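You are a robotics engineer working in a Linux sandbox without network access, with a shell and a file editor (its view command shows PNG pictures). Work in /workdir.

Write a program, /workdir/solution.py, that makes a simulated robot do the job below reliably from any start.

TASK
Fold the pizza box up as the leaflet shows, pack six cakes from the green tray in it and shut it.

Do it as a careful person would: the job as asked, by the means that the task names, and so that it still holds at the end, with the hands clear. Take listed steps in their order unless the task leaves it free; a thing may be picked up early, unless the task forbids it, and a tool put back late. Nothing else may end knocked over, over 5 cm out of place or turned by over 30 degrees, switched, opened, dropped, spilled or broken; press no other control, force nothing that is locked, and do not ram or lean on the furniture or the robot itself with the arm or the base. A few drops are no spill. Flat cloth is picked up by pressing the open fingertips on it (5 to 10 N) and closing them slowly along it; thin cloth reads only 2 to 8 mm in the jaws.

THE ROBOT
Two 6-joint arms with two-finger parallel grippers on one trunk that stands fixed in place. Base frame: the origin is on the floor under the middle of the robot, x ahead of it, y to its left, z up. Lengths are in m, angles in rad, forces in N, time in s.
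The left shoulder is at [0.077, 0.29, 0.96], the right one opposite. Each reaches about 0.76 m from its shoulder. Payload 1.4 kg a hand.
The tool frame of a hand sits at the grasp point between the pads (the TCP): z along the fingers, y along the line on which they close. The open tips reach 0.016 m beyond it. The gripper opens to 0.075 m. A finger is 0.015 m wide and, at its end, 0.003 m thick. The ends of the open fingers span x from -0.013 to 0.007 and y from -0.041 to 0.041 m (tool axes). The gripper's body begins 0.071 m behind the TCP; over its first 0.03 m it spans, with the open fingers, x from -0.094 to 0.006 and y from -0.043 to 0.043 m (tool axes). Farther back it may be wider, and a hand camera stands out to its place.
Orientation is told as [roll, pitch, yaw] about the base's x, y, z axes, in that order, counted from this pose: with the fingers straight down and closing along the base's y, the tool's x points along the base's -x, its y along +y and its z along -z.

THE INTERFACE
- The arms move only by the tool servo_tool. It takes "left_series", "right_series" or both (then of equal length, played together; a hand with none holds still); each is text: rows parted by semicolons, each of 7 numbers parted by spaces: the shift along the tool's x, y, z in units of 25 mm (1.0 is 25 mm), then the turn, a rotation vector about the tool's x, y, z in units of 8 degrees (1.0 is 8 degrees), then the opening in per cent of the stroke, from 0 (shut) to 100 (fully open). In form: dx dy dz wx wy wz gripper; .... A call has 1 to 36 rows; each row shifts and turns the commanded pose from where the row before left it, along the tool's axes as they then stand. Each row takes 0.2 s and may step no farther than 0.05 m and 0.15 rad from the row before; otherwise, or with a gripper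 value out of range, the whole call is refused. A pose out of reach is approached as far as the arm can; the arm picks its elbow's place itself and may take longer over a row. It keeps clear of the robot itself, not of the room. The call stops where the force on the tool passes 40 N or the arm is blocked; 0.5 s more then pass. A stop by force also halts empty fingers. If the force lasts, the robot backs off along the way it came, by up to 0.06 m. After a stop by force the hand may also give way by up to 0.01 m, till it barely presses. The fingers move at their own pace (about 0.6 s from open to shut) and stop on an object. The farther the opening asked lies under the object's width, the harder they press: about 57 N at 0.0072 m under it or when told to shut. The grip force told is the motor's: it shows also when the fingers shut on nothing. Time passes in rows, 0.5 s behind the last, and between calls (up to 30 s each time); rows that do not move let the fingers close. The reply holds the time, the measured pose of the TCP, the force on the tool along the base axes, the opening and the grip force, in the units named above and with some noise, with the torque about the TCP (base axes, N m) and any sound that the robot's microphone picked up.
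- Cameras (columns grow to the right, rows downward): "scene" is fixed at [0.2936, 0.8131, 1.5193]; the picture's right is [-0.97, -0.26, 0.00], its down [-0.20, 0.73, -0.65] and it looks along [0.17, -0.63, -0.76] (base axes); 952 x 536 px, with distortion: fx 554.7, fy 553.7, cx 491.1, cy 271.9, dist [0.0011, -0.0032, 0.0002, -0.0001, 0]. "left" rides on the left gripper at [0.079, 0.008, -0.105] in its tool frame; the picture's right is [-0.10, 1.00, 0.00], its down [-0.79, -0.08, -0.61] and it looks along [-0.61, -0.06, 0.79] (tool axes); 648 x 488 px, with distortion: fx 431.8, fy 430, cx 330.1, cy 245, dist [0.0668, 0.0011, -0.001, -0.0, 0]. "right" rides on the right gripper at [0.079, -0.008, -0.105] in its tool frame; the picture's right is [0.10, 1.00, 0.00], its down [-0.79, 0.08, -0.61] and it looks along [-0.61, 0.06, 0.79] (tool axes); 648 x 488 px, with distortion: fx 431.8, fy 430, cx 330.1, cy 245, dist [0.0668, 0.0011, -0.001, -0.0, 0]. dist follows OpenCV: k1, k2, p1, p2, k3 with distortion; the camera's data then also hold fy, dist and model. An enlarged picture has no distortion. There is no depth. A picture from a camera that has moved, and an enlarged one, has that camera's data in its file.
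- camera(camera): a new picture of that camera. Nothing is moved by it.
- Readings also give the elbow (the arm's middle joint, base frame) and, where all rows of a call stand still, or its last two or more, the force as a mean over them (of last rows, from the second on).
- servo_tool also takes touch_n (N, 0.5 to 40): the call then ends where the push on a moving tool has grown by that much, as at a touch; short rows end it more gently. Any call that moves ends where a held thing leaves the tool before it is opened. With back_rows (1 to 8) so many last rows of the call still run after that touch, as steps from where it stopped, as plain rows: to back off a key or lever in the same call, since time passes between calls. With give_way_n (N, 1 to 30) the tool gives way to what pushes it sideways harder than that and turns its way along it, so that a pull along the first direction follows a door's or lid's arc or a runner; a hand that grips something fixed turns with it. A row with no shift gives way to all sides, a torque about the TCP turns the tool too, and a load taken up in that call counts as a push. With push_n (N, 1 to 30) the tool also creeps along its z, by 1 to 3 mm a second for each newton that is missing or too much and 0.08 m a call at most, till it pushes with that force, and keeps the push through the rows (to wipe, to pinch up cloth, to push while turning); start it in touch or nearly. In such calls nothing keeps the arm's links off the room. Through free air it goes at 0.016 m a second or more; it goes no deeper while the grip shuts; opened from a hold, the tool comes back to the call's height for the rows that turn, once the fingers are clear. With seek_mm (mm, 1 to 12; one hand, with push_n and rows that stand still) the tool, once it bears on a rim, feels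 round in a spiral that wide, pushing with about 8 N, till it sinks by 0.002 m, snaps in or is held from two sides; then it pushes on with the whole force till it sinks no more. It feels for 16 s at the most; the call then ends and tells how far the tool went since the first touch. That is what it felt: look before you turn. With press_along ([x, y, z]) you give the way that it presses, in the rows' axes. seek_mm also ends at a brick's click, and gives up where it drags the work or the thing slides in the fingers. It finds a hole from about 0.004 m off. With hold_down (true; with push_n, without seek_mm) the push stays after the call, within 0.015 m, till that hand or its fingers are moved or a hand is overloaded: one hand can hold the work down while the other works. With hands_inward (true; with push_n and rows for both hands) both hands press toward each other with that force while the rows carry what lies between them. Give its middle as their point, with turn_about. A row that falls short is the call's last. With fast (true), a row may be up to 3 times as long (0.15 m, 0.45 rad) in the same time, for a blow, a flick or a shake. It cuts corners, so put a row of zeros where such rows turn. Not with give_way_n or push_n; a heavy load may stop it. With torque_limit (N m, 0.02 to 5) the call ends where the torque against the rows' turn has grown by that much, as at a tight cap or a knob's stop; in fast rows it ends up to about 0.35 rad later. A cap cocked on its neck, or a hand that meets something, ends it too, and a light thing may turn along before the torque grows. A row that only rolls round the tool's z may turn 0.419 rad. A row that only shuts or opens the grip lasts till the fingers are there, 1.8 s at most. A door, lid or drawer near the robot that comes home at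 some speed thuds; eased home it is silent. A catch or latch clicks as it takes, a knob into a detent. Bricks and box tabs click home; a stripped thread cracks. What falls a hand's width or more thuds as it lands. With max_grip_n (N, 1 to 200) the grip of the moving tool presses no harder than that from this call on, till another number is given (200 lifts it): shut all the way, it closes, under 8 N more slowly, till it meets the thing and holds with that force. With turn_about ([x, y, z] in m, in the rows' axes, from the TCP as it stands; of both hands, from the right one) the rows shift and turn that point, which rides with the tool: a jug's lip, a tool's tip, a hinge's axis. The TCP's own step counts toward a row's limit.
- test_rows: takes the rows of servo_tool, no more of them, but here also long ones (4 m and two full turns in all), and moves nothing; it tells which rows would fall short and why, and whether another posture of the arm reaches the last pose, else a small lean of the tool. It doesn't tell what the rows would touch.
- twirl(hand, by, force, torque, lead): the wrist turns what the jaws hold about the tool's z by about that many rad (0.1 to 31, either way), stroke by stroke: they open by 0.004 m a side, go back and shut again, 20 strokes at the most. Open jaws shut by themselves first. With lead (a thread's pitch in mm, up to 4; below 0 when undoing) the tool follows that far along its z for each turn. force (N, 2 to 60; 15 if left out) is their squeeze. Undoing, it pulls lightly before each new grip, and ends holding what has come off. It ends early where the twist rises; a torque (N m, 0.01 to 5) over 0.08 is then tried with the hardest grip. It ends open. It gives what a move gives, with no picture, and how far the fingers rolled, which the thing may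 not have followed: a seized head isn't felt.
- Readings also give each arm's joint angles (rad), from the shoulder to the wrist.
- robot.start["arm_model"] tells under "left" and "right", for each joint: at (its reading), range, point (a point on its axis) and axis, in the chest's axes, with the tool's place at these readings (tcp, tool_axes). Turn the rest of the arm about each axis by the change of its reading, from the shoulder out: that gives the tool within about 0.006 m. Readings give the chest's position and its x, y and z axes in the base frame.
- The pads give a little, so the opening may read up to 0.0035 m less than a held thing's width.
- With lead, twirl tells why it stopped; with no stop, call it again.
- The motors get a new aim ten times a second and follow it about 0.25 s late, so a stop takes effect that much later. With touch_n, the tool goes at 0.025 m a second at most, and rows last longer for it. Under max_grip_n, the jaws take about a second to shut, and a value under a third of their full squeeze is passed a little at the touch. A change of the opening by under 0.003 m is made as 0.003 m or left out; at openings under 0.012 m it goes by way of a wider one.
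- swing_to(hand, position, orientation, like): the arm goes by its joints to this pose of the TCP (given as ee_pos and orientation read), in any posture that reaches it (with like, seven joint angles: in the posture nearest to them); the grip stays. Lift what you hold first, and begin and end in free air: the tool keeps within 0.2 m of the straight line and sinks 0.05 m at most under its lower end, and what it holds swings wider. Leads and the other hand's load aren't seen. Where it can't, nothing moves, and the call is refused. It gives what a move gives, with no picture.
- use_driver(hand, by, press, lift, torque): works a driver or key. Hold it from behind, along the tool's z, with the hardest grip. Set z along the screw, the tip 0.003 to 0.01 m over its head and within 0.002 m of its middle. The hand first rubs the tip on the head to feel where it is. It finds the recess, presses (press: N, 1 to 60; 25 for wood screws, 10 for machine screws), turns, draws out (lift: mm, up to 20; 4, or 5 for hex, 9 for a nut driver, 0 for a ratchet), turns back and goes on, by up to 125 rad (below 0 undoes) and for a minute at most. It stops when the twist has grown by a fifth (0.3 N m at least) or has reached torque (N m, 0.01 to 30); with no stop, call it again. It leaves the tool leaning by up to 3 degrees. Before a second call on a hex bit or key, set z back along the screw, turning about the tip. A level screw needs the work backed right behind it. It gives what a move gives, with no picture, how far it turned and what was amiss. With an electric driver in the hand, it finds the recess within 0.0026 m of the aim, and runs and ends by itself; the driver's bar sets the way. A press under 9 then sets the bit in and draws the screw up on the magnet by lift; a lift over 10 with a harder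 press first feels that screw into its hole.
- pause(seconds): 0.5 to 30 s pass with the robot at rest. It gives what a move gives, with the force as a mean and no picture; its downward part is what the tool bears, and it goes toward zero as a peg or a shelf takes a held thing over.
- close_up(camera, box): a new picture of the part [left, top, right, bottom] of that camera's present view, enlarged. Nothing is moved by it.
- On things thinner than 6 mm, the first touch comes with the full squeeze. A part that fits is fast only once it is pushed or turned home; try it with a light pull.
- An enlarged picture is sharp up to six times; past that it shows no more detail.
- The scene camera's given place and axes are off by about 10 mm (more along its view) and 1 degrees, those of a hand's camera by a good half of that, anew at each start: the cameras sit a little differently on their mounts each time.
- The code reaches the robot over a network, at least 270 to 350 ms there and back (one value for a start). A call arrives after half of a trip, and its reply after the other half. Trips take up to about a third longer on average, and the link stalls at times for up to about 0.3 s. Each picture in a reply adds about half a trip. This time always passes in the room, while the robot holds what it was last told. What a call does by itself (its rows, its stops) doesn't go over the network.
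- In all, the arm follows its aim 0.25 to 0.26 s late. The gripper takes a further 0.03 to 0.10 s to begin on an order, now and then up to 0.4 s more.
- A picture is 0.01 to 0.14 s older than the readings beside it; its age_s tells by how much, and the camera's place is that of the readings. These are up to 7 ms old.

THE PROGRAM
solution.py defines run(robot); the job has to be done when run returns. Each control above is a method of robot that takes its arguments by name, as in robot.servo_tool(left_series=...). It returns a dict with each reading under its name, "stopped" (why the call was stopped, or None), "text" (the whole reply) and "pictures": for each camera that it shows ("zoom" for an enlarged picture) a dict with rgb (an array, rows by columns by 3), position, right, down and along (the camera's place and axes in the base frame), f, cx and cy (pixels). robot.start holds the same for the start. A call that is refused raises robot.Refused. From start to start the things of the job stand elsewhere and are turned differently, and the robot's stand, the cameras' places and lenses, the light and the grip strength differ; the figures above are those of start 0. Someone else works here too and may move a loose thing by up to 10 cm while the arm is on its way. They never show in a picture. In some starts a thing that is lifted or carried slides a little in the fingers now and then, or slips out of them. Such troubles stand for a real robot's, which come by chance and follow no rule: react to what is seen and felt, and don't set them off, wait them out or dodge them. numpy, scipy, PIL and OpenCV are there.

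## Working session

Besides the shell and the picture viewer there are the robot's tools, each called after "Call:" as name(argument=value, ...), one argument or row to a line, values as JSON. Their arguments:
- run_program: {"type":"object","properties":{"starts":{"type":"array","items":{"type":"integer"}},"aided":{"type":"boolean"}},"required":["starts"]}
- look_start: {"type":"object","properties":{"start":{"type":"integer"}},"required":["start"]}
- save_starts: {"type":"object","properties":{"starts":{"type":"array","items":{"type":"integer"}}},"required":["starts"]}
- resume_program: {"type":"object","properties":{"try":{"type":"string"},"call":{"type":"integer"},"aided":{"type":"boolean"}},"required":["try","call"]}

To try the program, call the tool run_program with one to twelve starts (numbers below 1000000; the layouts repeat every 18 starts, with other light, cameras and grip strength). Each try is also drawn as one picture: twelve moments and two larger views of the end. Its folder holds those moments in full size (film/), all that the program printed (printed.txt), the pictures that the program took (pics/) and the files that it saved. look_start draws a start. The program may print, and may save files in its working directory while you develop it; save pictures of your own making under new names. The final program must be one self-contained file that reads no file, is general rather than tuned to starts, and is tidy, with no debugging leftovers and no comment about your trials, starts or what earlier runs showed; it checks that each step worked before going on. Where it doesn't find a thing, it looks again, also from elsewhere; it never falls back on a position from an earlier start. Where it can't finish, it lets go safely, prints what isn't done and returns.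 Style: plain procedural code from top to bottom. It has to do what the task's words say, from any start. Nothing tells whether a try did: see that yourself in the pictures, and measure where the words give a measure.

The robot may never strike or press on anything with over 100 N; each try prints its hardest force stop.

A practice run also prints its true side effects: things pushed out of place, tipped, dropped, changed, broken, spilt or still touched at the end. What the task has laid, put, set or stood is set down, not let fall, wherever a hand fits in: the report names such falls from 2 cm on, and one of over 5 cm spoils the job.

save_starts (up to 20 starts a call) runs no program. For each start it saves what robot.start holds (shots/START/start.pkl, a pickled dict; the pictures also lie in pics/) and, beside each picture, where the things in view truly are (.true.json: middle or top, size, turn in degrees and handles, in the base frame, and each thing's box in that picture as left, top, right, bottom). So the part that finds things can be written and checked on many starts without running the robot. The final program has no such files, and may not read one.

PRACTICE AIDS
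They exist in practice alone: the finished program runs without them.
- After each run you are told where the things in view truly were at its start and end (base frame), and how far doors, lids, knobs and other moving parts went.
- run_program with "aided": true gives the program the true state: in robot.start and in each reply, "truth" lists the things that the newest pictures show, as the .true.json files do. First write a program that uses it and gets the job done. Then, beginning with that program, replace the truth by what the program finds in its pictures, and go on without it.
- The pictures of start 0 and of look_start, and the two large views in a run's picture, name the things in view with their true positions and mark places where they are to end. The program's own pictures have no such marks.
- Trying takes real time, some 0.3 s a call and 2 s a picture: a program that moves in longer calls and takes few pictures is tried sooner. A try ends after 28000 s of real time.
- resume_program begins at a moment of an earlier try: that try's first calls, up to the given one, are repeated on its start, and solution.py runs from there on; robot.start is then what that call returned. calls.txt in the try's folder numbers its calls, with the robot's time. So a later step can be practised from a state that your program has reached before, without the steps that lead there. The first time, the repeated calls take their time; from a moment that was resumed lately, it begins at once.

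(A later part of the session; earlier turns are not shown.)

```bash
cd /workdir; ls; ls dev runs; wc -l dev/*.py; cat dev/mk.sh
```

```text
__pycache__
dev
pics
runs
shots
solution.py
start0
dev:
act.py
calib.py
calib2.py
card.py
dbg.py
e5.py
e6.py
e7.py
e8.py
e9.py
fitf.py
fitk.py
geo.py
kin.py
lay.py
lg.py
mk.sh
mock.py
mot.py
off.py
old
ov.py
see.py
sheet.py
two.py
util.py

runs:
002_start13
003_start13
004_start3
005_start3
006_start3
007_start3
008_start3
009_start3
010_start3
011_start3
012_start13
013_start10
013_start3
013_start5
014_start10
014_start3
015_start3
016_start3
017_start3
018_start3
019_start3
020_start3
021_start3
022_start3
023_start3
024_start3
025_start3
026_start3
027_start3
   82 dev/act.py
   46 dev/calib.py
   32 dev/calib2.py
   80 dev/card.py
   94 dev/dbg.py
   37 dev/e5.py
   16 dev/e6.py
   35 dev/e7.py
   13 dev/e8.py
   27 dev/e9.py
   20 dev/fitf.py
   22 dev/fitk.py
   17 dev/geo.py
   58 dev/kin.py
   13 dev/lay.py
    6 dev/lg.py
   44 dev/mock.py
   85 dev/mot.py
   16 dev/off.py
   22 dev/ov.py
  213 dev/see.py
   14 dev/sheet.py
  126 dev/two.py
   19 dev/util.py
 1137 total
#!/bin/bash
cd /workdir; cat dev/kin.py dev/card.py dev/see.py dev/mot.py dev/act.py dev/dbg.py dev/two.py dev/$1 > solution.py; python3 -m py_compile solution.py
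```

```bash
cd /workdir; cat dev/kin.py dev/card.py dev/mot.py
```

```text
import numpy as np
import cv2
from scipy.optimize import least_squares
from scipy.spatial.transform import Rotation

HANDS = ('left', 'right')
SHOULDER = {'left': np.array([0.06, 0.3, 0.96]), 'right': np.array([0.06, -0.3, 0.96])}
UP = np.array([0.0, 0.0, 1.0])
DOWN = np.diag([-1.0, 1.0, -1.0])
TIP = np.array([0.0, 0.0, 0.016])
WRIST = np.array([-0.0441, 0.0, -0.1825])
STIFFNESS = np.array([80.0, 80.0, 80.0, 10.0, 10.0, 10.0])


def turned(vector):
    return cv2.Rodrigues(np.asarray(vector, float))[0]


def rot(axis, degrees):
    return turned(unit(axis) * np.radians(degrees))


def unit(v):
    return np.asarray(v, float) / np.linalg.norm(v)


def joints(hand, tip, R):
    """Joint angles for a fingertip pose, and the least margin to a limit (negative: out of reach)."""
    w = tip + R @ WRIST - SHOULDER[hand]
    turn = np.arctan2(w[1], w[0])
    out = np.array([np.cos(turn), np.sin(turn), 0.0])
    pitch = np.arctan2(R[:, 2] @ out, R[2, 2]) % (2 * np.pi)
    swing = np.arcsin(np.clip(R[:, 2] @ np.cross(UP, out), -1, 1))
    axis = np.sin(pitch) * UP - np.cos(pitch) * out
    roll = np.arctan2(axis @ R[:, 1], -axis @ R[:, 0])
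    r, h = w @ out - 0.02 - 0.074 * np.sin(pitch), w[2] - 0.074 * np.cos(pitch)
    span = np.hypot(r, h)
    bend = np.arccos(np.clip((span ** 2 - 0.264 ** 2 - 0.2522 ** 2) / (2 * 0.264 * 0.2522), -1, 1))
    lift = np.arctan2(r, h) - np.arctan2(0.2522 * np.sin(bend), 0.264 + 0.2522 * np.cos(bend))
    elbow = bend + 0.2405
    wrist = pitch - lift - elbow
    margin = min(2.059 - lift, 3.054 - elbow, 1.535 - abs(wrist), 1.535 - abs(swing), 2.059 - abs(roll), (0.5162 - span) * 8)
    return np.array([turn, lift, elbow, wrist, swing, roll]), margin


def chain(hand, q):
    """Fingertip pose, joint places and joint axes for the given joint angles."""
    out = np.array([np.cos(q[0]), np.sin(q[0]), 0.0])
    side = np.cross(UP, out)
    points = [SHOULDER[hand], SHOULDER[hand] + 0.02 * out]
    for length, angle in [(0.264, q[1]), (0.2522, q[1] + q[2] - 0.2405), (0.074, q[1] + q[2] + q[3])]:
        along = np.sin(angle) * out + np.cos(angle) * UP
        points.append(points[-1] + length * along)
    axis = np.cross(along, side)
    z = np.cos(q[4]) * along + np.sin(q[4]) * side
    x = -np.cos(q[5]) * axis + np.sin(q[5]) * np.cross(axis, z)
    R = np.array([x, np.cross(z, x), z]).T
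    return points[-1] - R @ WRIST, R, np.array(points + points[-1:]), np.array([UP, side, side, side, axis, z])


TABLE = 0.74
HALF_CARD = 0.0015


def blank():
    """Panels of the flat blank as name: (parent, outline in m). An outline starts with its hinge and runs anticlockwise.
    The box frame has u across the blank, v from the front wall to the lid and z up."""
    panels = {
        'base': (None, [(-101.5, -81.5), (101.5, -81.5), (101.5, 81.5), (-101.5, 81.5)]),
        'front wall': ('base', [(101.5, -81.5), (-101.5, -81.5), (-101.5, -132.5), (101.5, -132.5)]),
        'wall top': ('front wall', [(97.3, -132.5), (-97.3, -132.5), (-97.1, -139.5), (97.1, -139.5)]),
        'inner wall': ('wall top', [(97.1, -139.5), (-97.1, -139.5), (-95.1, -188), (-73, -188), (-71.4, -191), (-39.8, -191), (-38, -188),
                                    (38, -188), (39.8, -191), (71.4, -191), (73, -188), (95.1, -188)]),
        'back wall': ('base', [(-101.5, 81.5), (101.5, 81.5), (101.5, 132.5), (-101.5, 132.5)]),
        'lid': ('back wall', [(-97.5, 132.5), (97.5, 132.5), (97.5, 285.8), (-97.5, 285.8)]),
        'lid flap': ('lid', [(-92, 285.8), (92, 285.8), (80.7, 328.8), (-80.7, 328.8)])}
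    for name, parent, outline in [
            ('side', 'base', [(101.5, 78.3), (101.5, -78.3), (152.4, -78.3), (152.4, 78.3)]),
            ('front ear', 'side', [(150.6, -78.3), (104.8, -78.3), (104.8, -136.5), (140, -136.5), (150.6, -117)]),
            ('back ear', 'side', [(104.8, 78.3), (150.6, 78.3), (150.6, 117), (140, 136.5), (104.8, 136.5)]),
            ('wing', 'lid', [(97.5, 279), (97.5, 137.8), (104.7, 139), (113, 144), (124, 156), (140.6, 186), (140.6, 262)])]:
        mirrored = [(-u, v) for u, v in outline[1::-1] + outline[:1:-1]]
        for where, points in (('far ', outline), ('near ', mirrored)):
            panels[where + name] = (where + parent if parent == 'side' else parent, points)
    return {name: (parent, np.array([(u / 1000, v / 1000, HALF_CARD) for u, v in points])) for name, (parent, points) in panels.items()}


PANELS = blank()


def inside(outline, points):
    hull = outline if len(outline) < 12 else outline[[0, 1, 2, -1]]
    edges = np.roll(hull, -1, 0) - hull
    d = points[:, None] - hull
    return (edges[:, 0] * d[..., 1] - edges[:, 1] * d[..., 0] > 0).all(1)


def rims():
    """Points along the cut edges, the direction into the card at each, and its panel."""
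    slots = [np.array([(u, -0.0735, HALF_CARD), (u + 0.0365, -0.0735, HALF_CARD), (u + 0.0365, -0.0785, HALF_CARD), (u, -0.0785, HALF_CARD)])
             for u in (-0.074, 0.0375)]
    points = []
    for name, outline in [(name, outline) for name, (_, outline) in PANELS.items()] + [('base', slot) for slot in slots]:
        others = [o for other, (_, o) in PANELS.items() if other != name]
        for a, b in zip(outline, np.roll(outline, -1, 0)):
            n, inward = int(np.linalg.norm(b - a) / 0.005), np.cross(UP, unit(b - a))
            points += [(p, inward, NAMES.index(name)) for p in (a + (b - a) * (k + 0.5) / n for k in range(n))
                       if not any(inside(o, (p - 0.001 * inward)[None])[0] for o in others)]
    return [np.array(column) for column in zip(*points)]


NAMES = list(PANELS)
RIM, RIM_INWARD, RIM_PANEL = rims()

# What is estimated from pictures: the box's place (x, y, turn), its hinge angles (degrees), each arm's errors
# (joint offsets, shift of its base, its camera's seat), the scene camera's seat and the wobble of one view.
X = {'box': np.zeros(3), 'left': np.zeros(15), 'right': np.zeros(15), 'scene': np.zeros(6), 'wobble': np.zeros(6),
     **{name: np.zeros(1) for name in NAMES[1:]}}


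def box_frame():
    return np.array([*X['box'][:2], TABLE]), turned(UP * X['box'][2])


def panel_frames():
    """Turn and shift that take each panel from the flat blank to where it is in the base frame."""
    frames = {'base': box_frame()[::-1]}
    for name in NAMES[1:]:
        parent, outline = PANELS[name]
        A, a = frames[parent]
        R = rot(outline[1] - outline[0], X[name][0])
        frames[name] = A @ R, a + A @ (outline[0] - R @ outline[0])
    return [np.array(column) for column in zip(*frames.values())]


def placed(points, panels):
    turns, shifts = panel_frames()
    return np.einsum('nij,nj->ni', turns[panels], points) + shifts[panels]


S = {}
FRICTION = np.array([0.0035, 0.013, 0.011, 0.012, 0.009, 0.008])


def pose(tip, R, grip=0.0, push=(0, 0, 0), twist=(0, 0, 0)):
    """What a hand is to do: fingertip place, axes, opening (m), and the force and torque it is to exert."""
    return np.array(tip, float), R, grip, np.array([*push, *twist], float)


def measured(hand):
    return true_pose(hand, *read_pose(S['reply'], hand))


def resync(hand, grip):
    S['aim', hand] = pose(*measured(hand), grip)
    S['sent', hand] = read_pose(S['reply'], hand)
    S['slack', hand] = np.zeros(6)


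def begin(robot):
    S['robot'], S['reply'] = robot, robot.start
    for hand in HANDS:
        resync(hand, min(0.075, robot.start[hand + '_grip_width']))


def readings(hand, aim):
    """The joint readings at which the hand truly is at this pose, and their margin to a limit."""
    q, margin = joints(hand, aim[0] - X[hand][6:9], aim[1])
    q = q - X[hand][:6]
    return q, min(margin + 0.1, joints(hand, *chain(hand, q)[:2])[1])


def command(hand, aim):
    """The pose to ask of the soft arm so that it comes to `aim` and pushes as wanted there."""
    q = readings(hand, aim)[0]
    moved = q - readings(hand, S['aim', hand])[0]
    S['slack', hand] = np.clip(S['slack', hand] + 3 * moved, -FRICTION, FRICTION)
    tip, _, points, axes = chain(hand, q)
    torque = np.cross(axes, tip - points) @ aim[3][:3] + axes @ aim[3][3:]
    return chain(hand, q + torque / STIFFNESS + S['slack', hand])[:2]


def between(a, b, step, turn):
    w = Rotation.from_matrix(a[1].T @ b[1]).as_rotvec()
    n = int(np.ceil(max(1e-6, np.linalg.norm(b[0] - a[0]) / step, np.linalg.norm(w) / turn, np.linalg.norm(b[3][:3] - a[3][:3]) / 3)))
    return [(a[0] + (b[0] - a[0]) * k, a[1] @ Rotation.from_rotvec(w * k).as_matrix(), a[2] + (b[2] - a[2]) * k, a[3] + (b[3] - a[3]) * k)
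            for k in np.arange(1, n + 1) / n]


def through(hand, poses, step=0.03, turn=0.1):
    poses = [S['aim', hand], *poses]
    return [p for a, b in zip(poses, poses[1:]) for p in between(a, b, step, turn)]


def row(hand, aim):
    (a, A), (b, B) = S['sent', hand], command(hand, aim)
    shift = A.T @ (b - B @ TIP - a + A @ TIP)
    turn = Rotation.from_matrix(A.T @ B).as_rotvec()
    part = min(1.0, 0.049 / max(np.linalg.norm(shift), 1e-9), 0.148 / max(np.linalg.norm(turn), 1e-9))
    B = A @ Rotation.from_rotvec(turn * part).as_matrix()
    S['sent', hand], S['aim', hand] = (a - A @ TIP + A @ shift * part + B @ TIP, B), aim
    return ' '.join('%.5f' % x for x in [*shift * part / 0.025, *np.degrees(turn * part) / 8, np.clip(aim[2] / 0.00075, 0, 100)])


def play(paths, **options):
    """Runs the hands along their lists of poses; False if the robot stopped or fell short."""
    n = max(len(path) for path in paths.values())
    paths = {hand: path + path[-1:] * (n - len(path)) for hand, path in paths.items()}
    check(paths)
    for i in range(0, n, 36):
        series = {hand + '_series': ';'.join(row(hand, aim) for aim in path[i:i + 36]) for hand, path in paths.items()}
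        reply = S['reply'] = S['robot'].servo_tool(**series, **options)
        log()
        if reply['stopped'] or 'commanded pose' in reply['text'] or 'out of reach' in reply['text']:
            for hand in paths:
                if reply['stopped'] or hand + ' hand' in reply['text']:
                    resync(hand, S['aim', hand][2])
            return False
    return True


def go(hand, *poses, step=0.03, turn=0.1, wait=0, **options):
    return play({hand: through(hand, poses, step, turn) + [poses[-1]] * wait}, **options)
```

```bash
cd /workdir; cat dev/act.py dev/dbg.py dev/two.py dev/e9.py
```

```text
GAZE = unit([-0.36, 0.0, 0.93])
EYE = np.array([0.079, 0.0, -0.121])
OPEN = 0.075


def facing(x):
    """Axes of an upright tool whose x points this way."""
    return np.array([unit(x), np.cross(-UP, unit(x)), -UP]).T


def outward(hand, point):
    return unit((point - SHOULDER[hand]) * [1, 1, 0])


def on_box(u, v, z=0.0):
    origin, B = box_frame()
    return origin + B @ [u, v, z]


def margin(hand, *poses):
    return min(readings(hand, aim)[1] for aim in poses)


def eased(hand, aim, pivot=None):
    """The pose, leaned toward the shoulder about its tip or a pivot as far as the arm needs to reach it."""
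    pivot = aim[0] if pivot is None else pivot
    turns = [rot(np.cross(outward(hand, aim[0]), UP), lean) for lean in range(0, 62, 2)]
    poses = [(pivot + T @ (aim[0] - pivot), T @ aim[1], *aim[2:]) for T in turns]
    return next((p for p in poses if margin(hand, p) > 0.05), aim)


def viewing(hand, point, R, distance=0.3):
    return eased(hand, pose(point - R @ (EYE + GAZE * distance), R, OPEN), point)


def travel(hand, aim, *then, **options):
    """Goes to a pose in free air by the joints, and on through further poses in straight lines."""
    a, b = (joints(hand, *p[:2])[0] for p in (S['aim', hand], aim))
    way = [pose(*chain(hand, a + (b - a) * k)[:2], aim[2]) for k in np.linspace(0, 1, 2 + int(np.abs(b - a).max() / 0.1))[1:-1]]
    return go(hand, *way, aim, *then, step=0.04, turn=0.145, **options)


def picture(name):
    reply = {**S['reply'], **S['robot'].camera(camera=name)}
    logpic(name, reply)
    return reply


def zoomed(point, size):
    """An enlarged view of the scene camera round this point."""
    x, y = project(S['scene'], point)
    half = size * S['scene']['f'] / np.linalg.norm(point - S['scene']['position'])
    box = np.clip([x - 1.77 * half, y - half, x + 1.77 * half, y + half], 0, [951, 535] * 2)
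    reply = {**S['reply'], **S['robot'].close_up(camera='scene', box=box.astype(int).tolist())}
    logpic('zoom', reply)
    return view_of('scene', reply['pictures']['zoom'], reply)


def survey(hand, shots, scene=None):
    """Calibrates an arm from pictures of the box, each given as (u, v, roll, lean sideways, lean to the shoulder)."""
    replies = []
    for u, v, roll, sideways, back in shots:
        point = on_box(u / 1000, v / 1000)
        out = outward(hand, point)
        aim = viewing(hand, point, rot(out, sideways) @ rot(np.cross(out, UP), back) @ rot(UP, roll) @ facing(-out))
        if aim[0][0] > 0.26 and travel(hand, aim, wait=1):
            replies.append(picture(hand))
    quality = calibrate(hand, replies, scene)
    S['aim', hand] = pose(*measured(hand), OPEN)
    print('calibrated', hand, len(replies), round(quality, 2), np.round(X[hand] * 1000))
    return quality


def crease(name, place):
    """A point on the table under a panel's hinge, the way from its parent to it, and its width."""
    outline = PANELS[name][1]
    along = unit(outline[1] - outline[0])
    out = np.cross(UP, along)
    point = (outline[0] + outline[1]) / 2 + np.abs(along) * place
    return on_box(*point[:2]), box_frame()[1] @ out, ((outline - outline[0]) @ out).max()


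import pickle, copy
LOG = []
PICS = []
np.set_printoptions(suppress=True, linewidth=200)
def dump():
    pickle.dump(dict(LOG=LOG, PICS=PICS), open('log.pkl', 'wb'))
def state():
    return copy.deepcopy(({k: v for k, v in S.items() if isinstance(k, tuple) or k == 'keep'}, X))
def log():
    r = S['reply']
    extra = [l for l in r['text'].split('\n') if not l.startswith(('time', 'left_', 'right_', 'chest', 'left joints', 'right joints', 'stops so far')) or 'stopped' in l]
    if ''.join(extra): print('  >>', ' '.join(extra)[:260])
    LOG.append(({k: v for k, v in r.items() if k != 'pictures'}, *state())); dump()
def logpic(name, r):
    if 'truth' in r: S['reply'] = dict(S['reply'], truth=r['truth'])
    PICS.append((name, {k: v for k, v in r.items() if k != 'pictures'}, *state())); dump()
def truth():
    return {t['name'].replace('pizza box ', '').replace('left', 'near').replace('right', 'far').replace('lid wing', 'wing'): t for t in S['reply'].get('truth', []) if t['name'] != 'cake'}
def true_angles():
    if MOCK: return
    for n, t in truth().items():
        if n in X and 'now' in t: X[n] = np.array([float(t['now'])])
def show(tag='', hands=()):
    T = truth(); r = S['reply']; s = '%s t=%.0f' % (tag, r['time'] if 'time' in r else -1)
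    if 'pizza box' in T: b = T['pizza box']; s += ' box %s %s/%s' % (b['centre'][:2], b['yaw'], b['tilt'])
    ab = lambda n: ''.join(w[0] for w in n.split()).upper()
    s += ' ' + ' '.join('%s=%.0f' % (ab(n), t['now']) for n, t in T.items() if 'now' in t and abs(t['now']) > 0.6)
    for h in hands:
        p, R = measured(h); o, B = box_frame(); a = S['aim', h]
        s += ' | %s d%s r%s F%s g%.0f' % (np.round(B.T @ (p - o) * 1000).astype(int), np.round(B.T @ (p - a[0]) * 1000).astype(int), np.round(B.T @ Rotation.from_matrix(R @ a[1].T).as_rotvec(degrees=True)).astype(int), np.round(B.T @ r[h + '_wrist_force']).astype(int), r[h + '_grip_width'] * 1000)
    print(s)
def at(uvz, R, g=0, push=(0, 0, 0)):
    o, B = box_frame()
    return pose(o + B @ np.array(uvz, float) / 1000, B @ R, g / 1000, B @ np.array(push, float))
def tool(yaw, lean_dir=0, lean=0):
    a = np.radians(lean_dir)
    return rot([-np.sin(a), np.cos(a), 0], lean) @ rot([0, 0, 1], yaw) @ DOWN
def setup(robot):
    begin(robot)
    S['scene'] = view_of('scene', robot.start['pictures']['scene'], robot.start)
    X['box'] = np.array([0.44, 0.18, 0.0]); search_box(S['scene'], 0.24, 0.9, 0.008)
    refine([S['scene']], {'box': BOX_DOUBT, 'scene': SCENE_DOUBT}, (7, 4, 3))
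    survey('left', [(0, -90, 0, 0, 15), (60, -60, -85, 0, 25), (-60, 40, -85, 0, -15), (0, 110, 0, 30, 0), (0, 60, 0, -30, 0), (60, 200, 85, 0, 25), (-60, 100, 85, 0, -15), (0, 260, 0, 0, 0)], S['scene'])
def peek(hand, uvz, R, zoom=True):
    p = on_box(*np.array(uvz) / 1000)
    travel(hand, viewing(hand, p, R), wait=1)
    if zoom: zoomed(on_box(0, 0.04), 0.2)
    r = picture(hand); true_angles()
    v = view_of(hand, r['pictures'][hand], r)
    search_box(v, 0.03, 0.12, 0.004); refine([v], {'box': BOX_DOUBT, 'wobble': WOBBLE}, (10, 6, 3))
    print('peek', np.round(X['box'] * [1000, 1000, 57.3], 1), np.round(support(v), 2)); X['wobble'] = np.zeros(6)
def resume(robot, run):
    import json
    D = pickle.load(open('/workdir/runs/%s/log.pkl' % run, 'rb'))
    r, St, Xs = min(D['LOG'], key=lambda l: abs(l[0]['time'] - robot.start['time']))
    print('resumed', r['time'], robot.start['time'])
    S.update(St); X.update(Xs); S['robot'], S['reply'] = robot, robot.start
    s0 = pickle.load(open('/workdir/shots/%s/start.pkl' % run.split('start')[1], 'rb'))
    S['scene'] = view_of('scene', s0['pictures']['scene'], s0); log()
def spheres(hand, aim):
    tip, R, g = aim[:3]; q = joints(hand, tip, R)[0]; _, _, P, A = chain(hand, q)
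    loc = [(x, s * (g / 2 + y), z, r) for s in (-1, 1) for x, y, z, r in ((-0.003, 0.003, -0.006, 0.006), (-0.012, 0.007, -0.03, 0.011), (-0.012, 0.012, -0.062, 0.016), (-0.04, 0.01, -0.062, 0.014), (-0.072, 0.01, -0.075, 0.013), (-0.01, 0.025, -0.095, 0.018), (-0.075, 0.025, -0.095, 0.018))]
    loc += [(x, y, -0.105, 0.021) for x in (-0.014, -0.074) for y in (-0.024, 0.024)] + [(-0.044, 0, -0.135, 0.032), (-0.044, 0, -0.17, 0.034), (0.087, 0, -0.13, 0.024), (0.04, 0, -0.135, 0.01)]
    L = np.array(loc); C = list(tip + L[:, :3] @ R.T); r = list(L[:, 3])
    C += [P[4] + A[4] * 0.05 * np.sign(A[4] @ (outward(hand, tip) + UP))]; r += [0.036]
    for a, b, n in ((P[4], P[3], 2), (P[3], P[2], 6), (P[2], P[1], 6)):
        for k in range(n): C.append(a + (b - a) * (k + 1) / n); r.append(0.036)
    return np.array(C), np.array(r)
def clear(a, b):
    (A, r), (B, s) = spheres('left', a), spheres('right', b)
    return (np.linalg.norm(A[:, None] - B, axis=2) - r[:, None] - s).min()
MOCK = False
def check(paths):
    if not MOCK: return
    n = max(len(p) for p in paths.values()); P = {h: paths.get(h, [S['aim', h]] * n) for h in HANDS}
    c = [clear(a, b) for a, b in zip(P['left'], P['right'])]
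    if min(c) < 0.03: print('CLOSE %.0f at %d/%d' % (min(c) * 1000, np.argmin(c), n))
    for h, p in paths.items():
        m = [readings(h, a)[1] for a in p]
        if min(m) < 0.02: print('REACH', h, np.round(min(m), 2), np.argmin(m), n, np.round(joints(h, *p[np.argmin(m)][:2])[0], 2))
        low = min((C[14:, 2] - r[14:]).min() for C, r in (spheres(h, a) for a in p)) - TABLE
        if low < 0.03: print('LOW', h, round(low * 1000))
        turns, shifts = panel_frames(); worst = (9,)
        for i, a in enumerate(p):
            C, r = spheres(h, a); pick = [k for k in range(24) if k not in (0, 1, 2, 3, 7, 8, 9, 10)]; C, r = C[pick], r[pick]
            for k, nm in enumerate(NAMES):
                L = (C - shifts[k]) @ turns[k]; o = (PANELS[nm][1][:, :2] * 1000).astype(np.float32)
                d = [np.hypot(max(0, -cv2.pointPolygonTest(o, (float(l[0] * 1000), float(l[1] * 1000)), True)) / 1000, l[2]) for l in L] - r
                worst = min(worst, (d.min(), nm, i, pick[d.argmin()]))
        if worst[0] < 0.006: print('CARD', h, round(worst[0] * 1000), *worst[1:], n)
        plate = min((np.hypot(np.maximum(C[:, 0] - 0.16, 0), np.maximum(abs(C[:, 2] - 0.865) - 0.025, 0)) - r)[:-3].min() for C, r in (spheres(h, a) for a in p))
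        if plate < 0.015: print('PLATE', h, round(plate * 1000))


PARK = {'left': np.array([0.24, 0.5, 0.92]), 'right': np.array([0.3, -0.1, 0.86])}


def park(hand):
    travel(hand, pose(PARK[hand], facing(-outward(hand, PARK[hand])), S['aim', hand][2]))


def raised(hand, aim, height):
    return eased(hand, pose([*aim[0][:2], TABLE + height], aim[1], aim[2]))


def lift(hand, height=0.1):
    aim = pose(*S['aim', hand][:3])
    go(hand, aim, raised(hand, aim, height))


def hold(hand, u, v, lean, roll, against=(0, 0)):
    """Presses the base down on the table with the shut fingers."""
    point = on_box(u, v, 0.003)
    out = outward(hand, point)
    aim = eased(hand, pose(point, rot(np.cross(out, UP), lean) @ rot(UP, roll) @ facing(-out)))
    travel(hand, raised(hand, aim, 0.1), raised(hand, aim, 0.018))
    force = min(18, 1.0 / np.linalg.norm(command(hand, pose(*aim[:3], -UP * 10))[0] - command(hand, aim)[0]))
    return go(hand, aim, pose(*aim[:3], -UP * force * 0.7), pose(*aim[:3], box_frame()[1] @ [*against, -force]), step=0.006)


def fingering(hand, name, place, sign, width):
    """A maker of poses that put the outer fingertip at s beyond a hinge and z over the table, leaning as the arm's reach allows."""
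    point, out, _ = crease(name, place)

    def maker(lean, sideways):
        T = rot(np.cross(UP, out), lean)
        R = T @ rot(out, sideways) @ facing(sign * np.cross(out, UP))

        def at(s, z, push=0.0, press=0.0, gap=min(OPEN, 0.0062 / np.sin(np.radians(lean)))):
            return pose(point + out * s + UP * z - T @ out * gap / 2, R, gap, -out * push - UP * press)
        return at

    makers = [maker(lean, sideways) for lean, sideways in sorted(((a, b) for a in (8, 5, 3, 14, 20) for b in range(-40, 41, 4)), key=lambda o: abs(o[1]) + 2 * abs(o[0] - 8))]
    reach = lambda at: margin(hand, at(width + 0.01, 0.015), at(width * 0.5, width * 0.8))
    return next((at for at in makers if reach(at) > 0.04), max(makers, key=reach))


def carry(hand, at, width, top, force):
    """A fingertip on the table presses on a flap's edge and carries it up to the top angle."""
    go(hand, at(width + 0.009, 0.012), step=0.015)
    path = through(hand, [at(width + 0.009, 0), at(width + 0.009, 0, 0, 4), at(width, 0, 2, 4), at(width, 0, force, 3), at(width, 0, force, -1)], 0.005)
    for angle in np.radians(np.arange(2, top, 200 * 0.001 / width)):
        path.append(at(width * np.cos(angle), width * np.sin(angle), force * np.cos(angle - 0.3), force * np.sin(angle - 0.3)))
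    return play({hand: path})


def raise_side(hand, name, sign):
    width = 0.051
    at = fingering(hand, name, -0.02, sign, width)
    travel(hand, raised(hand, at(width + 0.009, 0), 0.05))
    carry(hand, at, width, 56, 8); info('carried', hand, name)
    go(hand, at(0.04, 0.044, 2), at(0.062, 0.035), step=0.012); info('off', hand, name)
    go(hand, at(0.062, 0.004), at(0.05, 0.002, 3), at(0.044, 0.012, 4, -1), at(0.03, 0.025, 3, -1), at(0.012, 0.032, 2, 0, 0.035), at(-0.002, 0.034, 1.5, 0, 0.025), step=0.008, wait=1); info('over', hand, name)
    go(hand, at(0.012, 0.038, gap=0.035), at(0.035, 0.06, gap=0.035), step=0.015); info('off', hand, name)


def pinch(point, out, R, inset, gap, lean, press=0.0, lift=0.0):
    """Pose with one fingertip on the base, `inset` inside a hinge, and the other `gap` from it, leaning over the base."""
    T = rot(np.cross(out, UP), lean)
    anchor = point - inset * out + UP * 0.003 * (1 + np.sin(np.radians(lean)))
    arm = T @ out * gap / 2
    return pose(anchor + arm + T @ UP * lift, T @ R, gap, -UP * press, np.cross(arm, UP) * press)


def overbend(hand, name, place, peak):
    """Bends a raised side to the peak angle: one finger stands on the base while the other closes over the flap."""
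    point, out, width = crease(name, place)
    inset = min(0.036, OPEN - 0.007 - width * np.cos(np.radians(X[name][0])))
    R = max((facing(sign * np.cross(out, UP)) for sign in (-1, 1)), key=lambda R: margin(hand, *(pinch(point, out, R, inset, 0.05, lean) for lean in (0, 40))))
    at = lambda *a, **k: pinch(point, out, R, inset, *a, **k)
    top = next((lean for lean in range(46, 30, -2) if margin(hand, at(0.03, lean)) > 0.03), 30)
    travel(hand, raised(hand, at(OPEN, 4), 0.1), at(OPEN, 4, lift=0.012))
    go(hand, at(OPEN, 4), at(OPEN, 4, 10), step=0.005); info('down', hand, name)
    gap = lambda angle, lean: (inset * np.sin(np.radians(angle)) + 0.003) / np.sin(np.radians(angle - lean))
    path = [at(g, 4, 10) for g in np.linspace(OPEN, inset + 0.008, 6)]
    path += [at(gap(85 + lean, lean), lean, 10) for lean in np.linspace(8, top, 9)]
    path += [at(gap(peak, top), top, 10)] * 4
    play({hand: path}); info('peak %d %.0f' % (top, inset * 1000), hand, name)
    play({hand: [at(gap(90 + top, top) + 0.004, top, 8)] + [at(inset + 0.012, lean, 6) for lean in np.linspace(top, 4, 7)] + [at(0.06, 2)] * 2})
    lift(hand)


def fold_ear(hand, name, peak):
    """Takes an ear of a raised side by its faces and turns it in about its hinge."""
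    k = NAMES.index(name)
    outline = PANELS[name][1]
    hinge = placed(outline[:2], [k, k])
    axis = UP * np.sign(hinge[1, 2] - hinge[0, 2])
    pivot = np.array([*hinge[hinge[:, 2].argmax(), :2], TABLE + 0.028])
    straight = box_frame()[1][:, 1] * np.sign(outline[0, 1])

    def at(sign, angle, gap):
        along = rot(axis, angle) @ straight
        return pose(pivot + along * (0.046 if sign > 0 else 0.034), facing(sign * along), gap)

    now = X[name][0]
    sign = max((-1, 1), key=lambda sign: margin(hand, *(at(sign, angle, 0) for angle in np.linspace(now, peak, 6))))
    travel(hand, raised(hand, at(sign, now, 0.03), 0.1), at(sign, now, 0.03), wait=1)
    go(hand, at(sign, now, 0), wait=2, max_grip_n=20); info('grip %d' % sign, hand, name)
    go(hand, *(at(sign, angle, 0) for angle in np.linspace(now, peak, 20)), turn=0.14, wait=2); info('peak', hand, name)
    go(hand, *(at(sign, angle, 0) for angle in np.linspace(peak, peak - 52, 8)), turn=0.14)
    go(hand, at(sign, peak - 52, 0.022), wait=2)
    lift(hand)


def look(hand='left', u=0.0, v=0.0, roll=0):
    point = on_box(u, v)
    travel(hand, viewing(hand, point, rot(UP, roll) @ facing(-outward(hand, point))), wait=1)
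    r = picture(hand); true_angles()
    view = view_of(hand, r['pictures'][hand], r)
    search_box(view, 0.02, 0.08, 0.004); refine([view], {'box': BOX_DOUBT, 'wobble': WOBBLE}, (10, 6, 3))
    show('look %s %.2f' % (np.round(X['box'] * [1000, 1000, 57.3], 1), support(view)[1])); X['wobble'] = np.zeros(6)


def info(tag, hand, name):
    r = S['reply']; p, R = measured(hand); o, B = box_frame(); T = truth(); point, out, _ = crease(name, 0)
    tips = sorted([((p + R[:, 1] * s * r[hand + '_grip_width'] / 2 - point) @ np.array([out, UP]).T * 1000) for s in (-1, 1)], key=lambda t: t[0])
    show('%s %s %s F%s' % (tag, tips[0].round(0), tips[1].round(0), np.round(np.array([out, UP]) @ r[hand + '_wrist_force'])))


def trial(hand, name, place, sign, width, force, lean, side, press=3, wait=1, step=0.002):
    point, out, _ = crease(name, place)
    T = rot(np.cross(UP, out), lean); R = T @ rot(out, side) @ facing(sign * np.cross(out, UP)); gap = min(OPEN, 0.0062 / np.sin(np.radians(lean)))
    at = lambda s, z, push=0, press=0: pose(point + out * s + UP * z - T @ out * gap / 2, R, gap, -out * push - UP * press)
    def tip():
        p, M = measured(hand); p = p + M[:, 1] * np.sign(M[:, 1] @ out) * gap / 2 - point
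        return '%.0f,%.1f' % (p @ out * 1000, p[2] * 1000)
    go(hand, at(width + 0.012, 0.018), at(width + 0.005, 0.012), step=0.012)
    go(hand, at(width + 0.005, 0), at(width + 0.005, 0, 0, press + 1), at(width - 0.003, 0, 3, press), at(width - 0.003, 0, force, press), step=0.004, wait=wait)
    a = tip(); f = S['reply'][hand + '_wrist_force'] @ out
    go(hand, at(width - 0.003, 0, force, -1), at(width - 0.003, 0.012, force, -1), step=step)
    print('N', force, 'lean', lean, side, 'p', press, 'w', wait, 'st', step, '|', a, 'F%.0f' % f, '>', tip(), 'A', truth().get(name, {}).get('now'))
    go(hand, at(width, 0.014), at(width + 0.012, 0.018), step=0.01)


def run(robot):
    resume(robot, '024_start3'); true_angles()
    hold('left', 0.055, 0.005, 0, 80, (-3, 0))
    point, out, _ = crease('near side', -0.02)
    travel('right', pose(point + out * 0.045 + UP * 0.04, rot(out, -24) @ facing(-np.cross(out, UP)), 0.045))
    t = lambda *a, **k: trial('right', 'near side', -0.02, -1, 0.051, *a, **k)
    for lean in (8, 3, 16):
        for force in (4, 6, 10): t(force, lean, -24)
    for force in (4, 6, 10): t(force, 8, -14)
    t(6, 8, -24, wait=20); t(6, 8, -24, step=0.012); t(6, 8, -24, press=7); t(6, 8, -24, press=1); t(6, 26, -20); t(6, 8, -34)
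```

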